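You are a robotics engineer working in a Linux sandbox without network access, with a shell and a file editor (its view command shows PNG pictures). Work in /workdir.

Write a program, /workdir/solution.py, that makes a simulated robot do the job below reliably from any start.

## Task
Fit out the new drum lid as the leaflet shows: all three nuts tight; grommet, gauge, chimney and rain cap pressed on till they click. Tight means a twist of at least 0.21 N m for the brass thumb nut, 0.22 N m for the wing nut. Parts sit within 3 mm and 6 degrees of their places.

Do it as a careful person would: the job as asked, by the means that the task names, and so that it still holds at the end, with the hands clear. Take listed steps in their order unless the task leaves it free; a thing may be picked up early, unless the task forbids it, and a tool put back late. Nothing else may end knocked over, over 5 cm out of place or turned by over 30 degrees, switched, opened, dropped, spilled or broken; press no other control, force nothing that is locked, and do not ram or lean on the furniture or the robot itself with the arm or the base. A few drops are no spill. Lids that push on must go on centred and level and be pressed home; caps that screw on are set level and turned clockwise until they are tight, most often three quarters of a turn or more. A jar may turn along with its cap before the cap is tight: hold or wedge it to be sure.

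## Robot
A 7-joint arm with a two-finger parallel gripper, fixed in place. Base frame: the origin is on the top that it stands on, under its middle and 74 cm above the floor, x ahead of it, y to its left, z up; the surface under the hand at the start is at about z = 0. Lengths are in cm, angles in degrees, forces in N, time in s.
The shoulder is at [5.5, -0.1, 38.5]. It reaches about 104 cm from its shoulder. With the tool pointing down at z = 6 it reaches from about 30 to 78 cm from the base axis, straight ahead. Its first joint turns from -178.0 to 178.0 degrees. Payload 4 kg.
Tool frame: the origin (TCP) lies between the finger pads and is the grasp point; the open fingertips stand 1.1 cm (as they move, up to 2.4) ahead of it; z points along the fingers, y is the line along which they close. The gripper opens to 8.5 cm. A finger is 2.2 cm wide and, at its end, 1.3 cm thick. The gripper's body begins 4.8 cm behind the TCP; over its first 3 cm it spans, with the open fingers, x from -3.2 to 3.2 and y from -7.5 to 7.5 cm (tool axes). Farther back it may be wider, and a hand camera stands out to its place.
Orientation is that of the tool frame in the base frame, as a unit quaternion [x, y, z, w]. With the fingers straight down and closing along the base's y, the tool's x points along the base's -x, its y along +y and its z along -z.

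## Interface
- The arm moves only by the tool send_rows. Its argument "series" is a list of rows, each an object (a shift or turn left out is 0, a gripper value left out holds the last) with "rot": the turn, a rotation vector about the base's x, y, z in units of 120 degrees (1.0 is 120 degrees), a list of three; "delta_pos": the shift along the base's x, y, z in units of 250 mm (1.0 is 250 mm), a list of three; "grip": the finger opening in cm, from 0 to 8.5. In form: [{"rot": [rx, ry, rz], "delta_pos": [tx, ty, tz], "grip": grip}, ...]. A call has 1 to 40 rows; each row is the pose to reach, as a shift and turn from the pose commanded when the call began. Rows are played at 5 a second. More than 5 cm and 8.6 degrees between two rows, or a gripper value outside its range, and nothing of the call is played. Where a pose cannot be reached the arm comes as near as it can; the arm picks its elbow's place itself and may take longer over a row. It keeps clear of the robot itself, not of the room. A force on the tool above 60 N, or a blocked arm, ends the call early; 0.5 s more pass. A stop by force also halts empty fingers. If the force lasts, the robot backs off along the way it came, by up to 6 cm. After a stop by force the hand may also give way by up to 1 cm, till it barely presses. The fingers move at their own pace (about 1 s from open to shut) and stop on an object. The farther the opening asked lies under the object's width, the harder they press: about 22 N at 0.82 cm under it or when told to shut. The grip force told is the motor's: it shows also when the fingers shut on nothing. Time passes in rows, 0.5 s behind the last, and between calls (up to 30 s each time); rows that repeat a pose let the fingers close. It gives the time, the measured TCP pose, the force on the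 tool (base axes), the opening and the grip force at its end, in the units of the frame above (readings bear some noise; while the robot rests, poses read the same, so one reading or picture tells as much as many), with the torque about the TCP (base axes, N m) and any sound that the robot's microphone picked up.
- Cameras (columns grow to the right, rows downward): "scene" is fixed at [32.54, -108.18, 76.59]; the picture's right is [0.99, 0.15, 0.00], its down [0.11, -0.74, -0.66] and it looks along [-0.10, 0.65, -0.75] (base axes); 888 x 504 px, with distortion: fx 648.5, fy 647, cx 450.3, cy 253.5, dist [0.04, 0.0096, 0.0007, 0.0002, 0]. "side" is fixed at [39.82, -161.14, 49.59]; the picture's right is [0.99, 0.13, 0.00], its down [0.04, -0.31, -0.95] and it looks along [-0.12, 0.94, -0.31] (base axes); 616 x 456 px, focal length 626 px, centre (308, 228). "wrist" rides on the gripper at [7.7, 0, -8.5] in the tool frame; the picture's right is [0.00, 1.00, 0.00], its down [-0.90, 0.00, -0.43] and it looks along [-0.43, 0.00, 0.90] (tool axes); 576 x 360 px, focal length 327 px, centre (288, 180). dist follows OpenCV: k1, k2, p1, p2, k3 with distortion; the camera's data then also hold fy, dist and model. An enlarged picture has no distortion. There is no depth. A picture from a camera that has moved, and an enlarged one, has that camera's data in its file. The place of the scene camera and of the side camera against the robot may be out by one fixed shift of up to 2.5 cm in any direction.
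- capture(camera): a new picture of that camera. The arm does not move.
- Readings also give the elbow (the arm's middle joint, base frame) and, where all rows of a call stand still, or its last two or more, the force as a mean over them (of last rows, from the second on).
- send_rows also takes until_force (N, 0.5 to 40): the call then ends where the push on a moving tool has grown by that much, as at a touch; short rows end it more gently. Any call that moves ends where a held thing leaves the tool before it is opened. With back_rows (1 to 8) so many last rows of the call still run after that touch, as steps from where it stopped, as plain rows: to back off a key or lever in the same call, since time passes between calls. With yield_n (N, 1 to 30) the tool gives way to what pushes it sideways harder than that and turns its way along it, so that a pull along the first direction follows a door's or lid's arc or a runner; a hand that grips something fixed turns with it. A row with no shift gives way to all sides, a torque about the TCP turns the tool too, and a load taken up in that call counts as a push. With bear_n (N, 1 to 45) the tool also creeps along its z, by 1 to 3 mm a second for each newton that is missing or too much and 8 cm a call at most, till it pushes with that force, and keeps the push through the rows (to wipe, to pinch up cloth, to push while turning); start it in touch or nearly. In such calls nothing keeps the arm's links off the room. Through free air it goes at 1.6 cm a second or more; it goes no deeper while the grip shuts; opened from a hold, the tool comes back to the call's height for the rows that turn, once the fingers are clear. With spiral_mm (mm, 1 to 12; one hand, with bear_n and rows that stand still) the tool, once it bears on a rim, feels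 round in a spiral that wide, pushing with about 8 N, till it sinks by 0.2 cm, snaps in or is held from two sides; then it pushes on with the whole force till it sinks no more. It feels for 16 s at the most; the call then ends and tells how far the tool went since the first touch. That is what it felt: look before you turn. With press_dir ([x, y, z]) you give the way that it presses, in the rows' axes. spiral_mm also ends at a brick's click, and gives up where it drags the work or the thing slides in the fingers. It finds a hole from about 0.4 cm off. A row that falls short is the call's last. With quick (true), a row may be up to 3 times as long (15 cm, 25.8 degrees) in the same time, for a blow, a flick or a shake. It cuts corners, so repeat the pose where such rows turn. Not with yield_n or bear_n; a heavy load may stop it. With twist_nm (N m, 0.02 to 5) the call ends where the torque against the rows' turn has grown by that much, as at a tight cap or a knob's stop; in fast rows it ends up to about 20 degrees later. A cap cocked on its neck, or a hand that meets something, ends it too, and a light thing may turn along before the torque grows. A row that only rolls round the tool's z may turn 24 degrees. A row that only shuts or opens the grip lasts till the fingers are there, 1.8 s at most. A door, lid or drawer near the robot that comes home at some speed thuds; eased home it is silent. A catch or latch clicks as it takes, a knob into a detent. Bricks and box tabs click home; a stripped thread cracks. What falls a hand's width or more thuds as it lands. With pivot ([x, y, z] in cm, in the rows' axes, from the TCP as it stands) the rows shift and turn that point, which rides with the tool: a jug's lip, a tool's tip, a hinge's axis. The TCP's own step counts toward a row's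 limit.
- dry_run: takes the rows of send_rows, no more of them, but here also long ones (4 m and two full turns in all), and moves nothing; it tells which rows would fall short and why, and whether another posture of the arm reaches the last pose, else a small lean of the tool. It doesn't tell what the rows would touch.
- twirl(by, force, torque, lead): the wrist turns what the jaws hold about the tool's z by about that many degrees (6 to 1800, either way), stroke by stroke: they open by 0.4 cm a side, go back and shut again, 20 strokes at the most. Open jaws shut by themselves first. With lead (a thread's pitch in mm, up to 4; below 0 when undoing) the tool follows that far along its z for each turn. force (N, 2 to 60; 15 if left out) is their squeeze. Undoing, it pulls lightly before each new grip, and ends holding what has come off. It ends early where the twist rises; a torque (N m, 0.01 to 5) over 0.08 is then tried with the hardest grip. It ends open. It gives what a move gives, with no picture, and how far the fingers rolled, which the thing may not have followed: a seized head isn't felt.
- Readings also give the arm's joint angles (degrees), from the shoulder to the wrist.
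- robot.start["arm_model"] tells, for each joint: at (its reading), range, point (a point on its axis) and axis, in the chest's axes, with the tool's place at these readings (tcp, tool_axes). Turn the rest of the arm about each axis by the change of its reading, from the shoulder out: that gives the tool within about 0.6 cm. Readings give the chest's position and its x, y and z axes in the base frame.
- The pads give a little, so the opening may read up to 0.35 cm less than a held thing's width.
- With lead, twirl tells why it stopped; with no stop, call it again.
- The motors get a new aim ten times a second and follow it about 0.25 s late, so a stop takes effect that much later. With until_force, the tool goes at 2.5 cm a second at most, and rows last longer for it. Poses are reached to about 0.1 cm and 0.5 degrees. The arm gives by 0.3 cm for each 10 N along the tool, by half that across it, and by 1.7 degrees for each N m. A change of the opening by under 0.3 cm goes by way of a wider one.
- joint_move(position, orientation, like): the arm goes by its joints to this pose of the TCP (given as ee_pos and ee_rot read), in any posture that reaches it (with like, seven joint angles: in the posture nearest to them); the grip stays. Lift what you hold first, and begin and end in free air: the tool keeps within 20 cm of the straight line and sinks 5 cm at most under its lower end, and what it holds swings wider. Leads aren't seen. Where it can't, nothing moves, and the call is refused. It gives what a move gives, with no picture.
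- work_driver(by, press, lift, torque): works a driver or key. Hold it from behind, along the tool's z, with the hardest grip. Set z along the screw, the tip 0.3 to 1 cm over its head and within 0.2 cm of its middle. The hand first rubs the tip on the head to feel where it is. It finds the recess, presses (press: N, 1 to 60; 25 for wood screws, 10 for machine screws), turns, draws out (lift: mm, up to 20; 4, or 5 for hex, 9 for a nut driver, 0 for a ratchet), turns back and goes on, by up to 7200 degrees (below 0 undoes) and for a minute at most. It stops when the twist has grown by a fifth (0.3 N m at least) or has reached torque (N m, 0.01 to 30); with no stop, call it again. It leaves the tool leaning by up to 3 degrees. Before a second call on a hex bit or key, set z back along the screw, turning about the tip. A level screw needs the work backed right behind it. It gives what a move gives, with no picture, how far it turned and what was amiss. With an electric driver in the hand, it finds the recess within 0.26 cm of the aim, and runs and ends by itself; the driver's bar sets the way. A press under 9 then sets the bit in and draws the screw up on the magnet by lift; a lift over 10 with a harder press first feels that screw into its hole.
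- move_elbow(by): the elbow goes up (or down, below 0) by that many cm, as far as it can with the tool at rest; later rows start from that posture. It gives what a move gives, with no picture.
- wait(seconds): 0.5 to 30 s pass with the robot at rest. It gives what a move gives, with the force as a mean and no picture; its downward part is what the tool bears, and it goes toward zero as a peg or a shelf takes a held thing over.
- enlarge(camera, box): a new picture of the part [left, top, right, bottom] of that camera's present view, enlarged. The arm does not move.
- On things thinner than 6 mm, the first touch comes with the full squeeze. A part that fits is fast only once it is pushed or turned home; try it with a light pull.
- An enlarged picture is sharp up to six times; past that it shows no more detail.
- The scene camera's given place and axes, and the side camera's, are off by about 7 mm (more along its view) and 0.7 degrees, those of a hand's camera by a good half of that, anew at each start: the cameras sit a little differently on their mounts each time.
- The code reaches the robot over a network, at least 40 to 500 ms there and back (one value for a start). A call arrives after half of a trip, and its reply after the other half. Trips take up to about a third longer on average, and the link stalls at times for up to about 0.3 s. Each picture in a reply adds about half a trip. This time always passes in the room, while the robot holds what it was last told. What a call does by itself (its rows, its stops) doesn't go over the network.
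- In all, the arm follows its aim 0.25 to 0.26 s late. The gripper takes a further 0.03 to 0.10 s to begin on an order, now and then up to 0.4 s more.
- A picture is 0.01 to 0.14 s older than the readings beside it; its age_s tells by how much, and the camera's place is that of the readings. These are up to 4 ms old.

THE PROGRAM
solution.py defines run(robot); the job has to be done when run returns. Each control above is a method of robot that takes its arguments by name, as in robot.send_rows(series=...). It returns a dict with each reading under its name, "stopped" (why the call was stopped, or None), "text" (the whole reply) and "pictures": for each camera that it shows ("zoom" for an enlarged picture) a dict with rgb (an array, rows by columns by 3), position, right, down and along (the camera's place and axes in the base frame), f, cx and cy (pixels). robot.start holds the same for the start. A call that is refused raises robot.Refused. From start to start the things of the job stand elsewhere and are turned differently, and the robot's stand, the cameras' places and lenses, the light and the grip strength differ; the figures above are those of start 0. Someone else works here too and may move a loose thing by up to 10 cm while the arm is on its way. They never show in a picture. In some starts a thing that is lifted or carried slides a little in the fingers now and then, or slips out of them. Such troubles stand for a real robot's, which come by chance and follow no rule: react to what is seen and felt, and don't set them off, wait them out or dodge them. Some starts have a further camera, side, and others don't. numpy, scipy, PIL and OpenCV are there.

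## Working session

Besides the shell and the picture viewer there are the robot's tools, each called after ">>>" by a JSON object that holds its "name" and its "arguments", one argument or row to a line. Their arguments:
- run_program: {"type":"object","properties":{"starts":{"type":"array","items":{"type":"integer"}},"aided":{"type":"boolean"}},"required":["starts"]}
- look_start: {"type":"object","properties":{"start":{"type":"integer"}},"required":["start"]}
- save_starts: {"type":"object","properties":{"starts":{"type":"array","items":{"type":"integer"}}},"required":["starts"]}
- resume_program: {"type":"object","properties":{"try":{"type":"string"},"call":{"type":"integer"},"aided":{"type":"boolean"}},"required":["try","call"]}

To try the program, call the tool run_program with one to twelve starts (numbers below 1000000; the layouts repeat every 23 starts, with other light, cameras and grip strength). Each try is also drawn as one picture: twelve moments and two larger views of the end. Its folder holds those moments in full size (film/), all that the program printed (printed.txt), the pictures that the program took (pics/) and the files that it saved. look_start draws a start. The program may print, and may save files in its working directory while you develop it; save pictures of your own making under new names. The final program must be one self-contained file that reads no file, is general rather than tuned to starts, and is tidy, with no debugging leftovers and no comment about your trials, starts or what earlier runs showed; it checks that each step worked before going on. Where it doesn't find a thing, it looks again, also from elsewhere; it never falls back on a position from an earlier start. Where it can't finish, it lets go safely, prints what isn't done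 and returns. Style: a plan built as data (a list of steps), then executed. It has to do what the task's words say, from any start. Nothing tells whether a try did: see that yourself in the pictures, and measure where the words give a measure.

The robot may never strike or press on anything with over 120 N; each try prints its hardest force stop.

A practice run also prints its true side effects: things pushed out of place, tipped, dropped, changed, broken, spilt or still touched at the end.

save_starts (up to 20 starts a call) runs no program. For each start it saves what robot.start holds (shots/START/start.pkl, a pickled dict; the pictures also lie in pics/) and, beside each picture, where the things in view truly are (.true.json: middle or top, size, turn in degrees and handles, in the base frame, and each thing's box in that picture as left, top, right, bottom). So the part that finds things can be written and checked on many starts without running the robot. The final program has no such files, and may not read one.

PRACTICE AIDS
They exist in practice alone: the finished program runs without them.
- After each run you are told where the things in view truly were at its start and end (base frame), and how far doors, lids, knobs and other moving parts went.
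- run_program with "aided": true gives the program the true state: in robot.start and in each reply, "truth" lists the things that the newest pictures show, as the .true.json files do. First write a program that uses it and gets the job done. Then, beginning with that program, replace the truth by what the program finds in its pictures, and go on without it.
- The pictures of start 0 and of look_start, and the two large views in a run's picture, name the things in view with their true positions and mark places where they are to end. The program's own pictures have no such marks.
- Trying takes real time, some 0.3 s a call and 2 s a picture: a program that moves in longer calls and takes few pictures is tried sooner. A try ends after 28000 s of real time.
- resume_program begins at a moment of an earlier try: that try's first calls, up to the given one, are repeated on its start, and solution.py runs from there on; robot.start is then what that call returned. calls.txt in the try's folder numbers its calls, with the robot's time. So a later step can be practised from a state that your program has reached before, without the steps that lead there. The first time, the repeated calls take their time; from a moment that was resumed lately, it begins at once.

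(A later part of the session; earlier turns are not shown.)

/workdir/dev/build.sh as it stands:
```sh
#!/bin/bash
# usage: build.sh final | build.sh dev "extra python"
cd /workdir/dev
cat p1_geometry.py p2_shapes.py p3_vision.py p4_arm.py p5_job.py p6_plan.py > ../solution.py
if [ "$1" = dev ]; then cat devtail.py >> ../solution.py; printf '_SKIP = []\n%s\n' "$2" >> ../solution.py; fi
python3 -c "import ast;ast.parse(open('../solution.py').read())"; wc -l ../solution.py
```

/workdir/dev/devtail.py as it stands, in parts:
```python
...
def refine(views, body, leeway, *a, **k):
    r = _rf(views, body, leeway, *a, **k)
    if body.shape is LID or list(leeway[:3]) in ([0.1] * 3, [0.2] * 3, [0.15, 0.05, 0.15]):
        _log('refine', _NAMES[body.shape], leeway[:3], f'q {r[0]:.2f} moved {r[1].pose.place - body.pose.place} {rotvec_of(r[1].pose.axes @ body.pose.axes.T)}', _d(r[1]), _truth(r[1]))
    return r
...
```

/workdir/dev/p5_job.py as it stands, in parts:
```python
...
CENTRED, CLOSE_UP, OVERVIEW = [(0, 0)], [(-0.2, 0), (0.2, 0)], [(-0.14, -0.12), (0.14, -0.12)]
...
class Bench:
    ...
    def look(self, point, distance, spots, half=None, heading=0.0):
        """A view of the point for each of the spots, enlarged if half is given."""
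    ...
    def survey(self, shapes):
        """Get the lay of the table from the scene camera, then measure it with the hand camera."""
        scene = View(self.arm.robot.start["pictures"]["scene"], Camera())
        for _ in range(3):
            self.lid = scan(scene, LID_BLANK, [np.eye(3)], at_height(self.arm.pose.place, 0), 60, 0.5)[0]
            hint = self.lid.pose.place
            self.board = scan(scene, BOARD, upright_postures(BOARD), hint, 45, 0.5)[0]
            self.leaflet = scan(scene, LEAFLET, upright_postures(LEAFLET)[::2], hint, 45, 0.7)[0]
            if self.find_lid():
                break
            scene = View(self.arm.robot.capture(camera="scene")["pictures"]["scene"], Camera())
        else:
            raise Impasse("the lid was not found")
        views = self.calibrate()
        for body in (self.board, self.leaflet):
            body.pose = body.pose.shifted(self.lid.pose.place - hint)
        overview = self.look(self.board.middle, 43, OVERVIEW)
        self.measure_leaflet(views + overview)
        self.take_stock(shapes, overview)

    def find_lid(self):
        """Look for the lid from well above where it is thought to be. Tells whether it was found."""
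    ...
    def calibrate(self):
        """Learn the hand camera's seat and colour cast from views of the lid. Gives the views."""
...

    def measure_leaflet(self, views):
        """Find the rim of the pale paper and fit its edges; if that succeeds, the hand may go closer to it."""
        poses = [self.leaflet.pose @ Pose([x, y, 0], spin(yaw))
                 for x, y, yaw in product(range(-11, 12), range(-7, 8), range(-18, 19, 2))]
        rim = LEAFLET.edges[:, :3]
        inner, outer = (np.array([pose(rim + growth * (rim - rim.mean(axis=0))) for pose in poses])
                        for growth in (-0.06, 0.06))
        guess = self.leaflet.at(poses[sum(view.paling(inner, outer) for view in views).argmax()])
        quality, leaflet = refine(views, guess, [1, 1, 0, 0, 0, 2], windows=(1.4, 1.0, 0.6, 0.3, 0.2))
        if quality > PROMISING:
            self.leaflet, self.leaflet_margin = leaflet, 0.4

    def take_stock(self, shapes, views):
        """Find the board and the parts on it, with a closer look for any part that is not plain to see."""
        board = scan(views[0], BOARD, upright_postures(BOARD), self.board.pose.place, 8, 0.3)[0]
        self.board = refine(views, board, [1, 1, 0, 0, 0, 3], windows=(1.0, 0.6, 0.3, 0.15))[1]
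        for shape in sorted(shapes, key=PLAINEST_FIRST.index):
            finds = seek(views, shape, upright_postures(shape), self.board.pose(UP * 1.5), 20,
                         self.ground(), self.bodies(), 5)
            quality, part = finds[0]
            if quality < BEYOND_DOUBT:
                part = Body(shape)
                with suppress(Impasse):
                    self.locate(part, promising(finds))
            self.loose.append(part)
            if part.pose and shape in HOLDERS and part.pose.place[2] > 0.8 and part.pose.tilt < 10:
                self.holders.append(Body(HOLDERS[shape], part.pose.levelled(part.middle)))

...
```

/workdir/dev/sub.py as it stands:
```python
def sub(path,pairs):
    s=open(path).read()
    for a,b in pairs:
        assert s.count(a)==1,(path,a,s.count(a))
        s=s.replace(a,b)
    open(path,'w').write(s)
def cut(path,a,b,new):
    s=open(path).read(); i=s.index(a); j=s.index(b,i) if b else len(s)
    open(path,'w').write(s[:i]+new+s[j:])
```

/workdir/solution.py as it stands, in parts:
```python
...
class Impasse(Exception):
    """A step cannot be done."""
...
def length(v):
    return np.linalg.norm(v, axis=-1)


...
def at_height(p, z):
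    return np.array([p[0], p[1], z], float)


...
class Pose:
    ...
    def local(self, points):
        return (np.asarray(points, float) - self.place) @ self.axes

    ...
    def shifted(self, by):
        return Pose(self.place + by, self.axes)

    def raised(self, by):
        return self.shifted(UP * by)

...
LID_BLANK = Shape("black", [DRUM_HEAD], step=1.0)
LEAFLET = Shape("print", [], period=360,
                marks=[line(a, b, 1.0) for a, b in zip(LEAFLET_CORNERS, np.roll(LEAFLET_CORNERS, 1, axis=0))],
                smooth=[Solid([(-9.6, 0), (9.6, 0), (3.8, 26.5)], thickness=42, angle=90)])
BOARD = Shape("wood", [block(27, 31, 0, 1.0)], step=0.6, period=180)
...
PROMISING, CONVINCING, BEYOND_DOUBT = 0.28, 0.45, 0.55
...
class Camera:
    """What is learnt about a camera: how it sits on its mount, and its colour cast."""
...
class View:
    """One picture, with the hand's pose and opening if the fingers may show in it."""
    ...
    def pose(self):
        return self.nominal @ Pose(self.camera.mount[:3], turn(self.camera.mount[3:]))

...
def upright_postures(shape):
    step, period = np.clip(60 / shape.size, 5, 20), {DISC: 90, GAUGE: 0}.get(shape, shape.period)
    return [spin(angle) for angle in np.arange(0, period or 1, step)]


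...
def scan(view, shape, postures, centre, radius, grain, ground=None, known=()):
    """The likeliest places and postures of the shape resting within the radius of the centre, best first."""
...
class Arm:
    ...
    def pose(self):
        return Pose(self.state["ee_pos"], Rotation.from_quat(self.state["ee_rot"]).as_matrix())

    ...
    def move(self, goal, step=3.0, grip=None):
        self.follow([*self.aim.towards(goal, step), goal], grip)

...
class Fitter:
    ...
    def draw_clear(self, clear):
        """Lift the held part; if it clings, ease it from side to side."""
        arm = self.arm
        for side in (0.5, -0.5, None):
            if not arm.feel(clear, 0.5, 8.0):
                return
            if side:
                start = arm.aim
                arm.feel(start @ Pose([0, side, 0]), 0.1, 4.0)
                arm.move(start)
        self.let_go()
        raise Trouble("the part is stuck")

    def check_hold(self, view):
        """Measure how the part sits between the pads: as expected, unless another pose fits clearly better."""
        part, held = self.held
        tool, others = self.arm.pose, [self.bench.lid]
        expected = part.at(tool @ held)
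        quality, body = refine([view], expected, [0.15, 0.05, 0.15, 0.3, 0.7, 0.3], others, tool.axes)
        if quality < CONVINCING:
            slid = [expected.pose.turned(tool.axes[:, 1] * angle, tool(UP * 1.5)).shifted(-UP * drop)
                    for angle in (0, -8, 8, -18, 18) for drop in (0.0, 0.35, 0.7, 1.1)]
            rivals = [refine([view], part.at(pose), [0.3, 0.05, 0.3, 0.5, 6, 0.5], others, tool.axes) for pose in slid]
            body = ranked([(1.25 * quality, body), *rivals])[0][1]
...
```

```bash
cd /workdir/dev && python3 - <<'EOF'
from sub import sub
sub('p5_job.py',[('''        scene = View(self.arm.robot.start["pictures"]["scene"], Camera())
        for _ in range(3):
            self.lid = scan(scene, LID_BLANK, [np.eye(3)], at_height(self.arm.pose.place, 0), 60, 0.5)[0]
            hint = self.lid.pose.place
            self.board = scan(scene, BOARD, upright_postures(BOARD), hint, 45, 0.5)[0]
            self.leaflet = scan(scene, LEAFLET, upright_postures(LEAFLET)[::2], hint, 45, 0.7)[0]
            if self.find_lid():
                break
            scene = View(self.arm.robot.capture(camera="scene")["pictures"]["scene"], Camera())
        else:
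            raise Impasse("the lid was not found")
        views = self.calibrate()
        for body in (self.board, self.leaflet):
            body.pose = body.pose.shifted(self.lid.pose.place - hint)
        overview = self.look(self.board.middle, 43, OVERVIEW)
        self.measure_leaflet(views + overview)
        self.take_stock(shapes, overview)
''','''        arm = self.arm
        for clearance in (7.0, 12.0, 17.0):
            arm.move(arm.aim.raised(max(0.0, LEAFLET.high[2] + clearance - arm.aim.place[2])))
            self.sketch(View(arm.robot.capture(camera="scene")["pictures"]["scene"], Camera()))
            with suppress(NoRoom):
                if self.find_lid():
                    break
        else:
            raise Impasse("the lid was not found")
        views, overview = self.calibrate(), self.find_board()
        self.measure_leaflet(views + overview)
        self.take_stock(shapes, overview)

    def sketch(self, scene):
        """Note roughly where the lid and the board stand, and the leaflet that faces them both."""
        self.lid = scan(scene, LID_BLANK, [np.eye(3)], at_height(self.arm.pose.place, 0), 60, 0.5)[0]
        self.board = scan(scene, BOARD, upright_postures(BOARD), self.lid.pose.place, 45, 0.5)[0]
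        leaflets = scan(scene, LEAFLET, upright_postures(LEAFLET)[::2], self.lid.pose.place, 45, 0.7)
        work = [self.lid.middle, self.board.middle]
        self.leaflet = min(leaflets, key=lambda leaflet: leaflet.pose.local(work)[:, 1].max(initial=-15.0))
'''),
('''    def measure_leaflet(self, views):
''','''    def find_board(self):
        """Look at the board from above, and again if it is not where it was thought to be. Gives the views."""
        for _ in range(4):
            centre, views = self.board.pose.place, self.look(self.board.middle, 43, OVERVIEW)
            guess = scan(views[0], BOARD, upright_postures(BOARD), centre, 12, 0.3)[0]
            quality, self.board = refine(views, guess, [1, 1, 0, 0, 0, 3], windows=(1.0, 0.6, 0.3, 0.15))
            if quality > PROMISING and length(self.board.pose.place - centre) < 4.0:
                return views
        raise Impasse("the board was not found")

    def measure_leaflet(self, views):
'''),
('''        """Find the board and the parts on it, with a closer look for any part that is not plain to see."""
        board = scan(views[0], BOARD, upright_postures(BOARD), self.board.pose.place, 8, 0.3)[0]
        self.board = refine(views, board, [1, 1, 0, 0, 0, 3], windows=(1.0, 0.6, 0.3, 0.15))[1]
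''','''        """Find the parts on the board, with a closer look for any that is not plain to see."""
''')])
EOF
cat devtail.py; ./build.sh final; awk 'length>120' ../solution.py | wc -l
```

```text
# ---- development only
import pickle as _pickle, time as _time, traceback as _tb
np.set_printoptions(suppress=True, precision=2, linewidth=200)
_T = None
def _log(*a): print(*a, file=_T, flush=True)
def _keep(b): return (b.pose.place, b.pose.axes)
def _d(b): return f"{b.pose.place} tilt {b.pose.tilt:.1f} yaw {b.pose.yaw:.1f}" if b is not None and b.pose else None
_NAMES = {SPACER:'spacer',BAR:'handle',THUMB_NUT:'thumb',DISC:'disc',WASHER:'washer',WING_NUT:'wing',GROMMET:'grommet',GAUGE:'gauge',CHIMNEY:'chimney',RAIN_CAP:'cap',LID:'new drum lid',BOARD:'board'}
class _Rec:
    def __init__(s, robot): s._r = robot; s.start = robot.start; s.Refused = robot.Refused; s.last = robot.start; s.log = []; s.truth = []; s.n = 0
    def __getattr__(s, name):
        def call(**kw):
            s.n += 1
            r = getattr(s._r, name)(**kw)
            if 'ee_pos' in r:
                s.last = r
                _log('   ', s.n, name[:4], len(kw.get('series', [])), *[f'{k[:5]}={v}' for k, v in kw.items() if k != 'series'], 't', r['t'], r['ee_pos'], 'F', r.get('mean force', r['ft_force']), r['wrist_torque'], 'g', r['grip_width'], r['finger_force'], [round(j) for j in r['joint angles']], r.get('heard', ''), (r['stopped'] or '').replace('stopped in ', '').replace('the force on the tool changed', 'FORCE')[:40], *[k for k in r if 'reach' in k])
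            for cam, pic in r.get('pictures', {}).items():
                s.truth = r.get('truth') or []
                s.log.append(dict(tag=_tag[0], n=s.n, cam=kw.get('camera'), pic={k: v for k, v in pic.items() if k != 'rgb'}, p=s.last['ee_pos'], q=s.last['ee_rot'], grip=s.last['grip_width'], truth=r.get('truth'), t=s.last['t']))
                _log('   ', s.n, 'picture', len(s.log) - 1, cam)
                _pickle.dump(s.log, open('log.pkl', 'wb'))
            return r
        return call
_tag = ['']; _R = [None]; _F = [None]
def _truth(b):
    T = [t for t in _R[0].truth if _NAMES.get(b.shape, '?') in t['name']]
    if not T or not b.pose: return ''
    t = min(T, key=lambda t: length(np.array(t['centre']) - b.middle))
    return f"| true-est {np.array(t['centre']) - b.middle} tilt {t.get('tilt')} yaw {t.get('yaw')}"
def _wrap(owner, name, after):
    f = getattr(owner, name) if owner else globals()[name]
    def g(*a, **k):
        t0 = _time.process_time(); r = f(*a, **k); m = after(r, *a, **k)
        if m: _log(name, m, f'[{_time.process_time() - t0:.1f}s]')
        return r
    setattr(owner, name, g) if owner else globals().__setitem__(name, g)
_depth = [0]
_pd = pin_down
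def pin_down(*a, **k):
    _depth[0] += 1; t0 = _time.process_time(); r = _pd(*a, **k); _depth[0] -= 1
    _log('pin_down', _NAMES[r[0][1].shape], *[f'{q:.2f} {b.middle.round(1)} t{b.pose.tilt:.0f};' for q, b in r[:3]], _truth(r[0][1]), f'[{_time.process_time() - t0:.1f}s]'); return r
_wrap(None, 'scan', lambda r, *a, **k: f'{len(a[2])} postures')
_rf = refine
def refine(views, body, leeway, *a, **k):
    r = _rf(views, body, leeway, *a, **k)
    if body.shape is LID or list(leeway[:3]) in ([0.1] * 3, [0.2] * 3, [0.15, 0.05, 0.15]):
        _log('refine', _NAMES[body.shape], leeway[:3], f'q {r[0]:.2f} moved {r[1].pose.place - body.pose.place} {rotvec_of(r[1].pose.axes @ body.pose.axes.T)}', _d(r[1]), _truth(r[1]))
    return r
_wrap(Planner, 'best', lambda r, *a, **k: f'{"pinch" if r[0].pinch else "square"} lean {slant(r[0].hand.axes):.0f} slants {slant((r[0].pose @ r[0].hand).axes):.0f}/{slant((r[1] @ r[0].hand).axes):.0f} w {r[0].grip.width:.2f} hand {r[0].hand.place} cost {r[0].cost:.2f} pick {np.array(a[0].arm.posture(r[0].pose @ r[0].hand))} place {np.array(a[0].arm.posture(r[1] @ r[0].hand))} target {r[1].place} tilt {r[1].tilt:.0f} yaw {r[1].yaw:.0f}' if r else 'none')
_wrap(Bench, 'measure_leaflet', lambda r, s, v: f'{_d(s.leaflet)} margin {s.leaflet_margin}')
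_wrap(Fitter, 'check_hold', lambda r, s, v: f'held {s.held[1].place} {_d(r)} {_truth(r)}')
_wrap(Fitter, 'sink', lambda r, s, b, i: f'left {r:.2f} of {i:.2f}')
_wrap(Bench, 'calibrate', lambda r, s: f'mount {s.arm.camera.mount} cast {s.arm.camera.cast}')
_FITS = []
def _note(r, views, guess, others):
    _FITS.append(dict(pic=len(_R[0].log) - 1, key=_NAMES[guess.shape], guess=_keep(guess), fit=_keep(r[1]), q=r[0], tag=_tag[0])); _pickle.dump(_FITS, open('fits.pkl', 'wb'))
    return f'{_NAMES[r[1].shape]} q {r[0]:.2f} {_d(r[1])} {_truth(r[1])}'
_wrap(None, 'recognise', _note)
_fi = Fitter.__init__
def _init(s, robot): _fi(s, robot); _F[0] = s
Fitter.__init__ = _init
def _stepper(f):
    def g(s, step):
        _tag[0] = step.name; _log('=====', step.name, 't', _R[0].last['t'], 'call', _R[0].n)
        _pickle.dump(dict(n=_R[0].n, mount=s.arm.camera.mount, cast=s.arm.camera.cast, lid=(s.bench.lid.pose.place, s.bench.lid.pose.axes), board=(s.bench.board.pose.place, s.bench.board.pose.axes)), open('state.pkl', 'wb'))
        if any(w in step.name for w in _SKIP): return True
        _drops[0] = _DROPS
        try: return f(s, step)
        except Impasse as e:
            if not _DROPS: raise
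            print('FAILED', step.name, e)
            for grp in (PLAN[:5], PLAN[5:8], PLAN[8:10], PLAN[10:]):
                if step in grp: _SKIP.extend(x.name for x in grp)
            return True
    return g
Fitter.carry_out = _stepper(Fitter.carry_out)
_DROPS = 0; _drops = [0]; _fuse = [None]; _rng = [None]
_fo = Arm.follow
def _follow(s, poses, grip=None, **limit):
    if not s.holding: _fuse[0] = None
    elif _drops[0]:
        if _rng[0] is None: _rng[0] = np.random.default_rng(int(abs(s.robot.start['ee_pos'][0]) * 1000) + _SEED)
        if _fuse[0] is None: _fuse[0] = int(_rng[0].integers(3, 25))
        if _fuse[0] < len(poses):
            k = max(_fuse[0] - 1, 0); _drops[0] -= 1
            rows = [{"delta_pos": ((p.place - s.aim.place) / 25).tolist(), "rot": (rotvec_of(p.axes @ s.aim.axes.T) / 120).tolist(), **({'grip': min(8.5, s.opening + 0.7)} if i >= k else {})} for i, p in enumerate((poses + [poses[-1]] * 2)[:k + 3])]
            s.holding = False; s.act('send_rows', series=rows); s.load = NO_LOAD; _log('DROP at', s.pose.place)
            raise Trouble('dropped on purpose')
        _fuse[0] -= len(poses)
    return _fo(s, poses, grip, **limit)
Arm.follow = _follow; _SEED = 0
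_wrap(Fitter, 'draw_up', lambda r, s: f'{r} torque {s.arm.torque:.2f}')
_print = print
def print(*a, **k):
    _print(*a, **k)
    if 'file' not in k: _print('PRINT', *a, file=_T, flush=True)
_run = run
def run(robot):
    global _T
    _T = open('trace.txt', 'w'); _R[0] = _Rec(robot)
    try: _run(_R[0])
    except Exception: print(_tb.format_exc()[-900:])
    print('end t', _R[0].last['t'], 'calls', _R[0].n, 'cpu', round(_time.process_time()))
1731 ../solution.py
0
```

```bash
cd /workdir/dev && ./build.sh dev "_SKIP=['']
_wrap(Bench,'find_board',lambda r,s:_d(s.board))
_wrap(Bench,'sketch',lambda r,s,v:' | '.join(_d(b) for b in (s.lid,s.board,s.leaflet)))
_wrap(Bench,'take_stock',lambda r,s,*a:' | '.join(f'{_NAMES[b.shape]} {b.middle.round(1) if b.pose else None}' for b in s.loose))"
```

```text
1842 ../solution.py
```

>>> {"name": "run_program", "arguments": {
  "starts": [14,85,81,255,303,235,284,39],
  "aided": true
}}

```text
start 14: the program ran to its end; ended at 116 s after 21 calls; force stops 0; side effects: none; picture: runs/031_start14/film.png
truly, at the start (base frame, cm): new drum lid middle [14.7, -34.5, 5.0], turned -44.0 degrees; steel spacer middle [28.3, -53.7, 2.2], turned -45.0 degrees; steel spacer middle [31.8, -57.3, 2.2], turned -45.0 degrees; wooden handle bar middle [28.6, -63.3, 2.8], turned -45.0 degrees; damper disc middle [36.1, -49.5, 2.9], turned -45.0 degrees; copper washer middle [42.4, -55.9, 2.2], turned -45.0 degrees; brass thumb nut middle [36.4, -61.9, 1.8], turned -45.0 degrees; brass thumb nut middle [41.0, -66.5, 1.8], turned -45.0 degrees; wing nut middle [37.5, -72.1, 2.1], turned -45.0 degrees; chimney pipe middle [41.4, -42.8, 4.5], turned -45.0 degrees; red rain cap middle [47.4, -48.8, 3.0], turned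 -45.0 degrees; blue grommet middle [48.1, -60.8, 2.4], turned -45.0 degrees; pit gauge middle [53.7, -55.2, 4.5], turned -45.0 degrees; leaflet middle [47.4, -26.6, 13.3], turned -46.0 degrees
truly, at the end (base frame, cm): new drum lid middle [14.7, -34.5, 5.0], turned -44.0 degrees; steel spacer middle [28.3, -53.7, 2.2], turned -45.0 degrees; steel spacer middle [31.8, -57.3, 2.2], turned -45.0 degrees; wooden handle bar middle [28.6, -63.3, 2.8], turned -45.0 degrees; damper disc middle [36.1, -49.5, 2.9], turned -45.0 degrees; copper washer middle [42.4, -55.9, 2.2], turned -45.0 degrees; brass thumb nut middle [36.4, -61.9, 1.8], turned -45.0 degrees; brass thumb nut middle [41.0, -66.5, 1.8], turned -45.0 degrees; wing nut middle [37.5, -72.1, 2.1], turned -45.0 degrees; chimney pipe middle [41.4, -42.8, 4.5], turned -45.0 degrees; red rain cap middle [47.4, -48.8, 3.0], turned -45.0 degrees; blue grommet middle [48.1, -60.8, 2.4], turned -45.0 degrees; pit gauge middle [53.7, -55.2, 4.5], turned -45.0 degrees; hardware board middle [39.2, -56.9, 2.8], turned -45.0 degrees; leaflet middle [47.4, -26.6, 13.3], turned -46.0 degrees
end t 116.1 calls 21 cpu 102

start 85: the program ran to its end; ended at 110 s after 21 calls; force stops 0; side effects: none; picture: runs/031_start85/film.png
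truly, at the start (base frame, cm): new drum lid middle [14.8, -34.4, 5.0], turned -42.0 degrees; steel spacer middle [28.3, -53.7, 2.2], turned -45.0 degrees; steel spacer middle [31.8, -57.3, 2.2], turned -45.0 degrees; wooden handle bar middle [28.6, -63.3, 2.8], turned -45.0 degrees; damper disc middle [36.1, -49.5, 2.9], turned -45.0 degrees; copper washer middle [42.4, -55.9, 2.2], turned -45.0 degrees; brass thumb nut middle [36.4, -61.9, 1.8], turned -45.0 degrees; brass thumb nut middle [41.0, -66.5, 1.8], turned -45.0 degrees; wing nut middle [37.5, -72.1, 2.1], turned -45.0 degrees; chimney pipe middle [41.4, -42.8, 4.5], turned -45.0 degrees; red rain cap middle [47.4, -48.8, 3.0], turned -45.0 degrees; blue grommet middle [48.1, -60.8, 2.4], turned -45.0 degrees; pit gauge middle [53.7, -55.2, 4.5], turned -45.0 degrees; leaflet middle [42.9, -18.4, 13.3], turned -44.0 degrees
truly, at the end (base frame, cm): new drum lid middle [14.8, -34.4, 5.0], turned -42.0 degrees; steel spacer middle [28.3, -53.7, 2.2], turned -45.0 degrees; steel spacer middle [31.8, -57.3, 2.2], turned -45.0 degrees; wooden handle bar middle [28.6, -63.3, 2.8], turned -45.0 degrees; damper disc middle [36.1, -49.5, 2.9], turned -45.0 degrees; copper washer middle [42.4, -55.9, 2.2], turned -45.0 degrees; brass thumb nut middle [36.4, -61.9, 1.8], turned -45.0 degrees; brass thumb nut middle [41.0, -66.5, 1.8], turned -45.0 degrees; wing nut middle [37.5, -72.1, 2.1], turned -45.0 degrees; chimney pipe middle [41.4, -42.8, 4.5], turned -45.0 degrees; red rain cap middle [47.4, -48.8, 3.0], turned -45.0 degrees; blue grommet middle [48.1, -60.8, 2.4], turned -45.0 degrees; pit gauge middle [53.7, -55.2, 4.5], turned -45.0 degrees; hardware board middle [39.2, -56.9, 2.8], turned -45.0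 degrees; leaflet middle [42.9, -18.4, 13.3], turned -44.0 degrees
end t 110.0 calls 21 cpu 97

start 81: the program ran to its end; ended at 110 s after 21 calls; force stops 0; side effects: none; picture: runs/031_start81/film.png
truly, at the start (base frame, cm): new drum lid middle [14.9, -34.4, 5.0], turned -42.0 degrees; steel spacer middle [28.5, -54.4, 2.2], turned -44.0 degrees; steel spacer middle [32.1, -57.9, 2.2], turned -44.0 degrees; wooden handle bar middle [29.0, -64.0, 2.8], turned -44.0 degrees; damper disc middle [36.3, -50.1, 2.9], turned -44.0 degrees; copper washer middle [42.7, -56.4, 2.2], turned -44.0 degrees; brass thumb nut middle [36.8, -62.4, 1.8], turned -44.0 degrees; brass thumb nut middle [41.4, -67.0, 1.8], turned -44.0 degrees; wing nut middle [37.9, -72.7, 2.1], turned -44.0 degrees; chimney pipe middle [41.5, -43.3, 4.5], turned -44.0 degrees; red rain cap middle [47.6, -49.2, 3.0], turned -44.0 degrees; blue grommet middle [48.4, -61.2, 2.4], turned -44.0 degrees; pit gauge middle [54.0, -55.5, 4.5], turned -44.0 degrees; leaflet middle [49.0, -25.0, 13.3], turned -44.0 degrees; hardware board middle [39.5, -57.5, 2.8], turned -44.0 degrees
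truly, at the end (base frame, cm): new drum lid middle [14.9, -34.4, 5.0], turned -42.0 degrees; steel spacer middle [28.5, -54.4, 2.2], turned -44.0 degrees; steel spacer middle [32.1, -57.9, 2.2], turned -44.0 degrees; wooden handle bar middle [29.0, -64.0, 2.8], turned -44.0 degrees; damper disc middle [36.3, -50.1, 2.9], turned -44.0 degrees; copper washer middle [42.7, -56.4, 2.2], turned -44.0 degrees; brass thumb nut middle [36.8, -62.4, 1.8], turned -44.0 degrees; brass thumb nut middle [41.4, -67.0, 1.8], turned -44.0 degrees; wing nut middle [37.9, -72.7, 2.1], turned -44.0 degrees; chimney pipe middle [41.5, -43.3, 4.5], turned -44.0 degrees; red rain cap middle [47.6, -49.2, 3.0], turned -44.0 degrees; blue grommet middle [48.4, -61.2, 2.4], turned -44.0 degrees; pit gauge middle [54.0, -55.5, 4.5], turned -44.0 degrees; hardware board middle [39.5, -57.5, 2.8], turned -44.0 degrees; leaflet middle [49.0, -25.0, 13.3], turned -44.0 degrees
end t 109.5 calls 21 cpu 89

start 255: the program ran to its end; ended at 109 s after 21 calls; force stops 0; side effects: none; picture: runs/031_start255/film.png
truly, at the start (base frame, cm): new drum lid middle [14.6, -34.7, 5.0], turned -45.0 degrees; steel spacer middle [28.3, -53.7, 2.2], turned -45.0 degrees; steel spacer middle [31.8, -57.3, 2.2], turned -45.0 degrees; wooden handle bar middle [28.6, -63.3, 2.8], turned -45.0 degrees; damper disc middle [36.1, -49.5, 2.9], turned -45.0 degrees; copper washer middle [42.4, -55.9, 2.2], turned -45.0 degrees; brass thumb nut middle [36.4, -61.9, 1.8], turned -45.0 degrees; brass thumb nut middle [41.0, -66.5, 1.8], turned -45.0 degrees; wing nut middle [37.5, -72.1, 2.1], turned -45.0 degrees; chimney pipe middle [41.4, -42.8, 4.5], turned -45.0 degrees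; red rain cap middle [47.4, -48.8, 3.0], turned -45.0 degrees; blue grommet middle [48.1, -60.8, 2.4], turned -45.0 degrees; pit gauge middle [53.7, -55.2, 4.5], turned -45.0 degrees; hardware board middle [39.2, -56.9, 2.8], turned -45.0 degrees; leaflet middle [37.5, -16.4, 13.3], turned -44.0 degrees
truly, at the end (base frame, cm): new drum lid middle [14.6, -34.7, 5.0], turned -45.0 degrees; steel spacer middle [28.3, -53.7, 2.2], turned -45.0 degrees; steel spacer middle [31.8, -57.3, 2.2], turned -45.0 degrees; wooden handle bar middle [28.6, -63.3, 2.8], turned -45.0 degrees; damper disc middle [36.1, -49.5, 2.9], turned -45.0 degrees; copper washer middle [42.4, -55.9, 2.2], turned -45.0 degrees; brass thumb nut middle [36.4, -61.9, 1.8], turned -45.0 degrees; brass thumb nut middle [41.0, -66.5, 1.8], turned -45.0 degrees; wing nut middle [37.5, -72.1, 2.1], turned -45.0 degrees; chimney pipe middle [41.4, -42.8, 4.5], turned -45.0 degrees; red rain cap middle [47.4, -48.8, 3.0], turned -45.0 degrees; blue grommet middle [48.1, -60.8, 2.4], turned -45.0 degrees; pit gauge middle [53.7, -55.2, 4.5], turned -45.0 degrees; hardware board middle [39.2, -56.9, 2.8], turned -45.0 degrees; leaflet middle [37.5, -16.4, 13.3], turned -44.0 degrees
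end t 108.8 calls 21 cpu 97

start 303: the program ran to its end; ended at 294 s after 49 calls; force stops 0; side effects: none; picture: runs/031_start303/film.png
truly, at the start (base frame, cm): new drum lid middle [14.8, -33.7, 5.0], turned -40.0 degrees; steel spacer middle [28.3, -53.7, 2.2], turned -45.0 degrees; steel spacer middle [31.8, -57.3, 2.2], turned -45.0 degrees; wooden handle bar middle [28.6, -63.3, 2.8], turned -45.0 degrees; damper disc middle [36.1, -49.5, 2.9], turned -45.0 degrees; copper washer middle [42.4, -55.9, 2.2], turned -45.0 degrees; brass thumb nut middle [36.4, -61.9, 1.8], turned -45.0 degrees; brass thumb nut middle [41.0, -66.5, 1.8], turned -45.0 degrees; wing nut middle [37.5, -72.1, 2.1], turned -45.0 degrees; chimney pipe middle [41.4, -42.8, 4.5], turned -45.0 degrees; red rain cap middle [47.4, -48.8, 3.0], turned -45.0 degrees; blue grommet middle [48.1, -60.8, 2.4], turned -45.0 degrees; pit gauge middle [53.7, -55.2, 4.5], turned -45.0 degrees; hardware board middle [39.2, -56.9, 2.8], turned -45.0 degrees; leaflet middle [46.3, -23.4, 13.3], turned -44.0 degrees
truly, at the end (base frame, cm): new drum lid middle [14.8, -33.7, 5.0], turned -40.0 degrees; steel spacer middle [28.3, -53.7, 2.2], turned -45.0 degrees; steel spacer middle [31.8, -57.3, 2.2], turned -45.0 degrees; wooden handle bar middle [28.6, -63.3, 2.8], turned -45.0 degrees; damper disc middle [36.1, -49.5, 2.9], turned -45.0 degrees; copper washer middle [42.4, -55.9, 2.2], turned -45.0 degrees; brass thumb nut middle [36.4, -61.9, 1.8], turned -45.0 degrees; brass thumb nut middle [41.0, -66.5, 1.8], turned -45.0 degrees; wing nut middle [37.5, -72.1, 2.1], turned -45.0 degrees; chimney pipe middle [41.4, -42.8, 4.5], turned -45.0 degrees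; red rain cap middle [47.4, -48.8, 3.0], turned -45.0 degrees; blue grommet middle [48.1, -60.8, 2.4], turned -45.0 degrees; pit gauge middle [53.7, -55.2, 4.5], turned -45.0 degrees; hardware board middle [39.2, -56.9, 2.8], turned -45.0 degrees
truly, parts that move: brown takeout box right outer wall turns from 90 (shut) to 0 (open) degrees: 0 at the start, 0 to 0 on the way, 0 at the end
end t 294.0 calls 49 cpu 383

start 235: the program ran to its end; ended at 118 s after 21 calls; force stops 0; side effects: none; picture: runs/031_start235/film.png
truly, at the start (base frame, cm): new drum lid middle [14.9, -32.6, 5.0], turned -49.0 degrees; steel spacer middle [28.3, -53.7, 2.2], turned -45.0 degrees; steel spacer middle [31.8, -57.3, 2.2], turned -45.0 degrees; wooden handle bar middle [28.6, -63.3, 2.8], turned -45.0 degrees; damper disc middle [36.1, -49.5, 2.9], turned -45.0 degrees; copper washer middle [42.4, -55.9, 2.2], turned -45.0 degrees; brass thumb nut middle [36.4, -61.9, 1.8], turned -45.0 degrees; brass thumb nut middle [41.0, -66.5, 1.8], turned -45.0 degrees; wing nut middle [37.5, -72.1, 2.1], turned -45.0 degrees; chimney pipe middle [41.4, -42.8, 4.5], turned -45.0 degrees; red rain cap middle [47.4, -48.8, 3.0], turned -45.0 degrees; blue grommet middle [48.1, -60.8, 2.4], turned -45.0 degrees; pit gauge middle [53.7, -55.2, 4.5], turned -45.0 degrees; leaflet middle [44.1, -19.8, 13.3], turned -48.0 degrees
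truly, at the end (base frame, cm): new drum lid middle [14.9, -32.6, 5.0], turned -49.0 degrees; steel spacer middle [28.3, -53.7, 2.2], turned -45.0 degrees; steel spacer middle [31.8, -57.3, 2.2], turned -45.0 degrees; wooden handle bar middle [28.6, -63.3, 2.8], turned -45.0 degrees; damper disc middle [36.1, -49.5, 2.9], turned -45.0 degrees; copper washer middle [42.4, -55.9, 2.2], turned -45.0 degrees; brass thumb nut middle [36.4, -61.9, 1.8], turned -45.0 degrees; brass thumb nut middle [41.0, -66.5, 1.8], turned -45.0 degrees; wing nut middle [37.5, -72.1, 2.1], turned -45.0 degrees; chimney pipe middle [41.4, -42.8, 4.5], turned -45.0 degrees; red rain cap middle [47.4, -48.8, 3.0], turned -45.0 degrees; blue grommet middle [48.1, -60.8, 2.4], turned -45.0 degrees; pit gauge middle [53.7, -55.2, 4.5], turned -45.0 degrees; hardware board middle [39.2, -56.9, 2.8], turned -45.0 degrees; leaflet middle [44.1, -19.8, 13.3], turned -48.0 degrees
end t 117.6 calls 21 cpu 88

start 284: the program ran to its end; ended at 117 s after 25 calls; force stops 0; side effects: none; picture: runs/031_start284/film.png
truly, at the start (base frame, cm): new drum lid middle [15.1, -33.2, 5.0], turned -44.0 degrees; steel spacer middle [28.3, -53.7, 2.2], turned -45.0 degrees; steel spacer middle [31.8, -57.3, 2.2], turned -45.0 degrees; wooden handle bar middle [28.6, -63.3, 2.8], turned -45.0 degrees; damper disc middle [36.1, -49.5, 2.9], turned -45.0 degrees; copper washer middle [42.4, -55.9, 2.2], turned -45.0 degrees; brass thumb nut middle [36.4, -61.9, 1.8], turned -45.0 degrees; brass thumb nut middle [41.0, -66.5, 1.8], turned -45.0 degrees; wing nut middle [37.5, -72.1, 2.1], turned -45.0 degrees; chimney pipe middle [41.4, -42.8, 4.5], turned -45.0 degrees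; red rain cap middle [47.4, -48.8, 3.0], turned -45.0 degrees; blue grommet middle [48.1, -60.8, 2.4], turned -45.0 degrees; pit gauge middle [53.7, -55.2, 4.5], turned -45.0 degrees; leaflet middle [47.6, -23.0, 13.3], turned -43.0 degrees; hardware board middle [39.2, -56.9, 2.8], turned -45.0 degrees
truly, at the end (base frame, cm): new drum lid middle [15.1, -33.2, 5.0], turned -44.0 degrees; steel spacer middle [28.3, -53.7, 2.2], turned -45.0 degrees; steel spacer middle [31.8, -57.3, 2.2], turned -45.0 degrees; wooden handle bar middle [28.6, -63.3, 2.8], turned -45.0 degrees; damper disc middle [36.1, -49.5, 2.9], turned -45.0 degrees; copper washer middle [42.4, -55.9, 2.2], turned -45.0 degrees; brass thumb nut middle [36.4, -61.9, 1.8], turned -45.0 degrees; brass thumb nut middle [41.0, -66.5, 1.8], turned -45.0 degrees; wing nut middle [37.5, -72.1, 2.1], turned -45.0 degrees; chimney pipe middle [41.4, -42.8, 4.5], turned -45.0 degrees; red rain cap middle [47.4, -48.8, 3.0], turned -45.0 degrees; blue grommet middle [48.1, -60.8, 2.4], turned -45.0 degrees; pit gauge middle [53.7, -55.2, 4.5], turned -45.0 degrees; hardware board middle [39.2, -56.9, 2.8], turned -45.0 degrees; leaflet middle [47.6, -23.0, 13.3], turned -43.0 degrees
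end t 116.8 calls 25 cpu 96

start 39: the program ran to its end; ended at 122 s after 21 calls; force stops 0; side effects: none; picture: runs/031_start39/film.png
truly, at the start (base frame, cm): new drum lid middle [14.8, -34.4, 5.0], turned -42.0 degrees; steel spacer middle [28.3, -53.7, 2.2], turned -45.0 degrees; steel spacer middle [31.8, -57.3, 2.2], turned -45.0 degrees; wooden handle bar middle [28.6, -63.3, 2.8], turned -45.0 degrees; damper disc middle [36.1, -49.5, 2.9], turned -45.0 degrees; copper washer middle [42.4, -55.9, 2.2], turned -45.0 degrees; brass thumb nut middle [36.4, -61.9, 1.8], turned -45.0 degrees; brass thumb nut middle [41.0, -66.5, 1.8], turned -45.0 degrees; wing nut middle [37.5, -72.1, 2.1], turned -45.0 degrees; chimney pipe middle [41.4, -42.8, 4.5], turned -45.0 degrees; red rain cap middle [47.4, -48.8, 3.0], turned -45.0 degrees; blue grommet middle [48.1, -60.8, 2.4], turned -45.0 degrees; pit gauge middle [53.7, -55.2, 4.5], turned -45.0 degrees; leaflet middle [42.9, -18.4, 13.3], turned -44.0 degrees
truly, at the end (base frame, cm): new drum lid middle [14.8, -34.4, 5.0], turned -42.0 degrees; steel spacer middle [28.3, -53.7, 2.2], turned -45.0 degrees; steel spacer middle [31.8, -57.3, 2.2], turned -45.0 degrees; wooden handle bar middle [28.6, -63.3, 2.8], turned -45.0 degrees; damper disc middle [36.1, -49.5, 2.9], turned -45.0 degrees; copper washer middle [42.4, -55.9, 2.2], turned -45.0 degrees; brass thumb nut middle [36.4, -61.9, 1.8], turned -45.0 degrees; brass thumb nut middle [41.0, -66.5, 1.8], turned -45.0 degrees; wing nut middle [37.5, -72.1, 2.1], turned -45.0 degrees; chimney pipe middle [41.4, -42.8, 4.5], turned -45.0 degrees; red rain cap middle [47.4, -48.8, 3.0], turned -45.0 degrees; blue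 grommet middle [48.1, -60.8, 2.4], turned -45.0 degrees; pit gauge middle [53.7, -55.2, 4.5], turned -45.0 degrees; hardware board middle [39.2, -56.9, 2.8], turned -45.0 degrees; leaflet middle [42.9, -18.4, 13.3], turned -44.0 degrees
end t 122.3 calls 21 cpu 97
```

```bash
cd /workdir/runs; for d in 031_start*; do echo "== $d"; grep -E "^(sketch|find_board|measure_leaflet|calibrate)" $d/trace.txt | cut -c1-220; grep -E "^pin_down" $d/trace.txt | awk '{printf "%s %s; ", $2, $3}'; echo; done; echo; grep -E "^(pin_down|recognise|take_stock|scan)" 031_start303/trace.txt | cut -c1-260
```

```text
== 031_start14
sketch [ 13.36 -31.56   0.  ] tilt 0.0 yaw 0.0 | [ 38.55 -55.24   0.  ] tilt 0.0 yaw 135.0 | [ 48.15 -22.64   0.  ] tilt 0.0 yaw -40.0 [19.2s]
calibrate mount [-0.2  -0.57 -0.11  0.08  0.02  0.18] cast [1.   0.99 1.  ] [0.8s]
find_board [ 39.28 -56.77  -0.  ] tilt 0.0 yaw 135.3 [2.2s]
measure_leaflet [ 48.02 -26.78   0.  ] tilt 0.0 yaw -46.4 margin 0.4 [6.5s]
cap 0.77; handle 0.61; disc 0.69; gauge 0.43; gauge 0.43; grommet 0.80; thumb 0.68; thumb 0.67; washer 0.76; chimney 0.63; wing 0.63; spacer 0.75; spacer 0.75; 
== 031_start235
sketch [ 20.94 -32.69   0.  ] tilt 0.0 yaw 0.0 | [ 39.58 -60.4    0.  ] tilt 0.0 yaw 135.0 | [ 48.46 -18.32   0.  ] tilt 0.0 yaw -50.0 [14.0s]
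calibrate mount [ 0.25  0.34 -0.7  -0.25 -0.19 -0.03] cast [1.03 1.01 0.96] [0.8s]
find_board [ 39.35 -56.8    0.  ] tilt 0.0 yaw 134.8 [1.9s]
measure_leaflet [ 44.31 -19.64   0.  ] tilt 0.0 yaw -47.8 margin 0.4 [5.8s]
cap 0.68; handle 0.74; disc 0.69; gauge 0.47; grommet 0.86; thumb 0.74; thumb 0.71; washer 0.68; chimney 0.67; wing 0.73; spacer 0.79; spacer 0.76; 
== 031_start255
sketch [ 15.26 -35.94   0.  ] tilt 0.0 yaw 0.0 | [ 39.96 -59.12   0.  ] tilt 0.0 yaw 135.0 | [ 43.48 -21.54   0.  ] tilt 0.0 yaw -30.0 [13.2s]
calibrate mount [-0.06 -0.21 -0.76 -0.09 -0.02 -0.07] cast [1.04 0.98 0.98] [0.8s]
find_board [ 39.18 -56.81   0.  ] tilt 0.0 yaw 135.2 [2.0s]
measure_leaflet [ 37.35 -16.     0.  ] tilt 0.0 yaw -43.3 margin 0.4 [6.1s]
cap 0.71; handle 0.63; disc 0.69; gauge 0.44; gauge 0.45; grommet 0.85; thumb 0.69; thumb 0.68; washer 0.72; chimney 0.62; wing 0.64; spacer 0.76; spacer 0.72; 
== 031_start284
sketch [ 15.33 -34.41   0.  ] tilt 0.0 yaw 0.0 | [ 35.48 -62.62   0.  ] tilt 0.0 yaw 135.0 | [ 46.12 -24.06   0.  ] tilt 0.0 yaw -40.0 [13.1s]
calibrate mount [0.05 0.02 0.52 0.27 0.08 0.08] cast [1. 1. 1.] [0.8s]
find_board [ 39.12 -56.93   0.  ] tilt 0.0 yaw 134.7 [3.8s]
measure_leaflet [ 47.69 -23.04   0.  ] tilt 0.0 yaw -42.8 margin 0.4 [6.0s]
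cap 0.66; handle 0.56; disc 0.63; gauge 0.39; gauge 0.40; grommet 0.74; thumb 0.65; thumb 0.63; washer 0.73; chimney 0.60; wing 0.55; spacer 0.70; spacer 0.61; 
== 031_start303
sketch [ 13.26 -28.45   0.  ] tilt 0.0 yaw 0.0 | [ 36.39 -54.59   0.  ] tilt 0.0 yaw 45.0 | [ 46.73 -18.32   0.  ] tilt 0.0 yaw -40.0 [18.3s]
calibrate mount [ 0.22  0.24 -0.13  0.31 -0.11 -0.13] cast [0.96 0.99 1.05] [0.8s]
find_board [ 39.33 -56.9    0.  ] tilt 0.0 yaw 135.1 [1.8s]
measure_leaflet [ 45.93 -22.67   0.  ] tilt 0.0 yaw -44.3 margin 0.4 [6.5s]
cap 0.71; handle 0.71; disc 0.76; gauge 0.52; grommet 0.80; thumb 0.73; thumb 0.70; washer 0.73; chimney 0.73; wing 0.43; wing 0.45; wing 0.34; wing 0.30; wing 0.42; wing 0.40; wing 0.30; wing 0.32; wing 0.75; spacer 0.77; spacer 0.77; 
== 031_start39
sketch [ 13.36 -34.56   0.  ] tilt 0.0 yaw 0.0 | [ 38.56 -57.74   0.  ] tilt 0.0 yaw 135.0 | [ 42.75 -17.76   0.  ] tilt 0.0 yaw -40.0 [19.7s]
calibrate mount [ 0.03  0.03 -0.26  0.17 -0.11  0.06] cast [1.03 0.98 0.98] [0.8s]
find_board [ 39.26 -56.92   0.  ] tilt 0.0 yaw 135.1 [1.9s]
measure_leaflet [ 42.76 -18.37   0.  ] tilt 0.0 yaw -43.5 margin 0.4 [6.5s]
cap 0.72; handle 0.70; disc 0.71; gauge 0.49; grommet 0.80; thumb 0.70; thumb 0.69; washer 0.78; chimney 0.72; wing 0.65; spacer 0.77; spacer 0.73; 
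== 031_start81
sketch [ 22.   -34.29   0.  ] tilt 0.0 yaw 0.0 | [ 39.62 -56.95   0.  ] tilt 0.0 yaw 135.0 | [ 50.   -23.68   0.  ] tilt 0.0 yaw -40.0 [13.2s]
calibrate mount [ 0.34  0.36  0.78 -0.02  0.07  0.08] cast [1.03 1.01 0.96] [0.7s]
find_board [ 39.56 -57.44   0.  ] tilt 0.0 yaw 136.0 [1.8s]
measure_leaflet [ 49.16 -24.78   0.  ] tilt 0.0 yaw -43.9 margin 0.4 [5.9s]
cap 0.75; handle 0.65; disc 0.74; gauge 0.50; grommet 0.81; thumb 0.73; thumb 0.73; washer 0.75; chimney 0.71; wing 0.68; spacer 0.81; spacer 0.78; 
== 031_start85
sketch [ 16.22 -35.18   0.  ] tilt 0.0 yaw 0.0 | [ 40.38 -58.34   0.  ] tilt 0.0 yaw 135.0 | [ 46.07 -18.41   0.  ] tilt 0.0 yaw -50.0 [12.1s]
calibrate mount [-0.1  -0.53 -0.5  -0.59 -0.05  0.31] cast [0.99 0.99 1.02] [0.9s]
find_board [ 39.3  -56.84  -0.  ] tilt 0.0 yaw 135.2 [2.2s]
measure_leaflet [ 42.95 -17.99   0.  ] tilt 0.0 yaw -43.8 margin 0.4 [6.7s]
cap 0.72; handle 0.70; disc 0.72; gauge 0.44; gauge 0.44; grommet 0.88; thumb 0.73; thumb 0.72; washer 0.70; chimney 0.71; wing 0.67; spacer 0.80; spacer 0.77; 

scan 1 postures [0.3s]
scan 36 postures [1.7s]
scan 36 postures [16.3s]
scan 36 postures [1.6s]
scan 1 postures [1.4s]
pin_down cap 0.71 [ 47.5 -48.7   2.8] t0; 0.14 [ 54.7 -54.8   5.6] t0; 0.13 [ 50.4 -36.9   1.9] t8; | true-est [-0.05 -0.09  0.16] tilt 0 yaw -45.0 [3.9s]
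scan 36 postures [11.5s]
pin_down handle 0.71 [ 28.6 -63.2   2.6] t0; 0.43 [ 33.1 -67.8   2.5] t0; 0.23 [ 29.7 -61.5   2.5] t0; | true-est [ 0.01 -0.06  0.21] tilt 0 yaw -45.0 [4.8s]
scan 12 postures [4.4s]
pin_down disc 0.76 [ 36.1 -49.4   2.7] t0; 0.17 [ 52.7 -37.8   0.7] t0; 0.16 [ 54.9 -39.9   0.6] t0; | true-est [ 0.02 -0.08  0.22] tilt 0 yaw -45.0 [2.7s]
scan 1 postures [2.2s]
pin_down gauge 0.52 [ 53.8 -55.2   4.3] t0; 0.36 [ 41.3 -42.8   4.7] t5; 0.21 [ 49.5 -39.4   2.8] t0; | true-est [-0.07 -0.04  0.18] tilt 0 yaw -45.0 [4.0s]
recognise gauge q 0.71 [ 53.75 -55.15   1.37] tilt 0.0 yaw -45.4 | true-est [-0.05 -0.05  0.08] tilt 0 yaw -45.0 [1.3s]
scan 1 postures [0.5s]
pin_down grommet 0.80 [ 48.1 -60.8   2.3] t0; 0.80 [ 48.1 -60.8   2.3] t0; 0.12 [ 36.5 -61.9   2. ] t0; | true-est [0.02 0.01 0.08] tilt 0 yaw -45.0 [1.7s]
scan 1 postures [0.4s]
pin_down thumb 0.73 [ 36.4 -61.8   1.9] t0; 0.70 [ 41.  -66.4   1.8] t0; 0.22 [ 59.7 -37.    1.4] t0; | true-est [-0.02 -0.08 -0.07] tilt 0 yaw -45.0 [1.5s]
scan 1 postures [0.4s]
pin_down thumb 0.70 [ 41.  -66.4   1.8] t0; 0.22 [ 59.7 -37.    1.4] t0; 0.14 [ 42.6 -41.7   5.7] t0; | true-est [ 0.   -0.07 -0.01] tilt 0 yaw -45.0 [1.4s]
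scan 1 postures [0.2s]
pin_down washer 0.73 [ 42.4 -55.8   2. ] t0; | true-est [-0.02 -0.09  0.19] tilt 0 yaw -45.0 [0.2s]
scan 1 postures [2.4s]
pin_down chimney 0.73 [ 41.4 -42.8   4.4] t0; 0.25 [ 50.3 -37.5   3.5] t0; 0.20 [ 54.6 -42.    6.3] t0; | true-est [ 0.01 -0.03  0.08] tilt 0 yaw -45.0 [3.4s]
scan 12 postures [4.1s]
pin_down wing 0.43 [ 49.4 -37.5   1.9] t17; 0.43 [ 49.4 -37.5   1.9] t16; 0.39 [ 28.5 -53.8   4.2] t0; | true-est [-11.91 -34.58   0.21] tilt 0 yaw -45.0 [3.4s]
scan 12 postures [3.9s]
pin_down wing 0.45 [ 49.3 -37.6   2.1] t15; 0.41 [ 32.  -57.3   4.3] t0; 0.40 [ 19.8 -37.4   6.3] t0; | true-est [-11.8  -34.53  -0.02] tilt 0 yaw -45.0 [3.8s]
recognise wing q 0.30 [ 49.45 -37.47   0.57] tilt 0.0 yaw -62.2 | true-est [-11.95 -34.63   0.43] tilt 0 yaw -45.0 [1.4s]
scan 420 postures [8.5s]
pin_down wing 0.34 [ 49.  -38.    3.5] t0; 0.34 [ 49.8 -37.2   2.2] t127; 0.30 [ 48.6 -37.9   2.7] t156; | true-est [-11.52 -34.08  -1.41] tilt 0 yaw -45.0 [5.2s]
recognise wing q 0.34 [ 49.02 -37.99   2.25] tilt 0.0 yaw -32.1 | true-est [-11.52 -34.11  -1.25] tilt 0 yaw -45.0 [1.4s]
recognise wing q 0.28 [ 31.88 -57.38   3.05] tilt 0.0 yaw 25.4 | true-est [  5.62 -14.72  -2.05] tilt 0 yaw -45.0 [1.3s]
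scan 420 postures [8.3s]
pin_down wing 0.30 [ 31.6 -57.3   2.6] t155; 0.29 [ 32.1 -57.3   3.5] t37; 0.28 [ 31.7 -57.    2. ] t180; | true-est [  5.9  -14.76  -0.5 ] tilt 0 yaw -45.0 [4.6s]
recognise wing q 0.31 [ 32.02 -57.11   3.59] tilt 154.3 yaw -143.2 | true-est [  5.91 -14.78  -0.5 ] tilt 0 yaw -45.0 [1.2s]
scan 420 postures [61.9s]
pin_down wing 0.42 [ 28.3 -53.4   2.7] t147; 0.41 [ 28.2 -53.8   3.3] t150; 0.37 [ 31.6 -57.3   2.3] t180; | true-est [  9.22 -18.74  -0.59] tilt 0 yaw -45.0 [5.2s]
scan 420 postures [64.3s]
pin_down wing 0.40 [ 31.5 -57.    2.4] t159; 0.38 [ 31.6 -57.3   2.7] t156; 0.36 [ 31.7 -56.9   2.8] t140; | true-est [  6.   -15.08  -0.25] tilt 0 yaw -45.0 [5.0s]
recognise wing q 0.29 [ 28.16 -53.9    3.37] tilt 151.1 yaw -126.5 | true-est [  9.34 -18.73  -0.3 ] tilt 0 yaw -45.0 [1.0s]
scan 420 postures [8.3s]
pin_down wing 0.30 [ 28.2 -53.5   2.1] t180; 0.30 [ 28.1 -53.8   2.6] t157; 0.29 [ 28.2 -53.6   2.2] t180; | true-est [  9.31 -18.61  -0.01] tilt 0 yaw -45.0 [5.8s]
recognise wing q 0.30 [ 28.18 -53.46   3.09] tilt 180.0 yaw 27.1 | true-est [  9.32 -18.64   0.11] tilt 0 yaw -45.0 [1.3s]
recognise wing q 0.20 [ 31.94 -57.13   3.68] tilt 160.0 yaw -106.8 | true-est [  5.93 -15.04  -0.55] tilt 0 yaw -45.0 [0.3s]
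scan 420 postures [9.4s]
pin_down wing 0.32 [ 32.  -57.2   2.5] t158; 0.28 [ 32.1 -57.3   3.5] t36; 0.28 [ 31.5 -57.2   2.9] t138; | true-est [  5.49 -14.93  -0.42] tilt 0 yaw -45.0 [5.9s]
recognise wing q 0.33 [ 31.58 -57.23   3.54] tilt 156.0 yaw 5.8 | true-est [  5.47 -14.94  -0.44] tilt 0 yaw -45.0 [1.3s]
scan 420 postures [69.4s]
pin_down wing 0.75 [ 37.5 -72.    2. ] t0; 0.74 [ 37.5 -72.    2. ] t0; 0.61 [ 37.3 -72.3   1.3] t160; | true-est [ 0.05 -0.06  0.07] tilt 0 yaw -45.0 [6.3s]
recognise wing q 0.72 [ 37.48 -72.06   0.78] tilt 0.0 yaw -45.2 | true-est [ 0.02 -0.04  0.22] tilt 0 yaw -45.0 [1.7s]
scan 1 postures [0.6s]
pin_down spacer 0.77 [ 28.3 -53.7   2.2] t0; 0.77 [ 31.8 -57.2   2.1] t0; 0.47 [ 49.5 -37.4   1.2] t0; | true-est [-0.   -0.01  0.03] tilt 0 yaw -45.0 [2.1s]
scan 1 postures [0.5s]
pin_down spacer 0.77 [ 31.8 -57.2   2.1] t0; 0.47 [ 49.5 -37.4   1.2] t0; 0.47 [ 49.5 -37.5   1.3] t0; | true-est [-0.02 -0.09  0.11] tilt 0 yaw -45.0 [1.7s]
take_stock cap [ 47.5 -48.7   2.8] | handle [ 28.6 -63.2   2.6] | disc [ 36.1 -49.4   2.7] | gauge [ 53.7 -55.2   4.4] | grommet [ 48.1 -60.8   2.3] | thumb [ 36.4 -61.8   1.9] | thumb [ 41.  -66.4   1.8] | washer [ 42.4 -55.8   2. ] | chimney [ 41.4 -42.8   4
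```

```bash
cd /workdir/runs; python3 - <<'EOF'
import cv2,glob,os,numpy as np
rows=[]
for d in ('031_start303','031_start235','031_start39'):
    fs=sorted(glob.glob(d+'/pics/*_wrist.png'))[6:8]
    rows.append(np.hstack([cv2.imread(f) for f in fs]))
cv2.imwrite('/tmp/m.png',np.vstack(rows))
EOF
```

```text
(no output)
```

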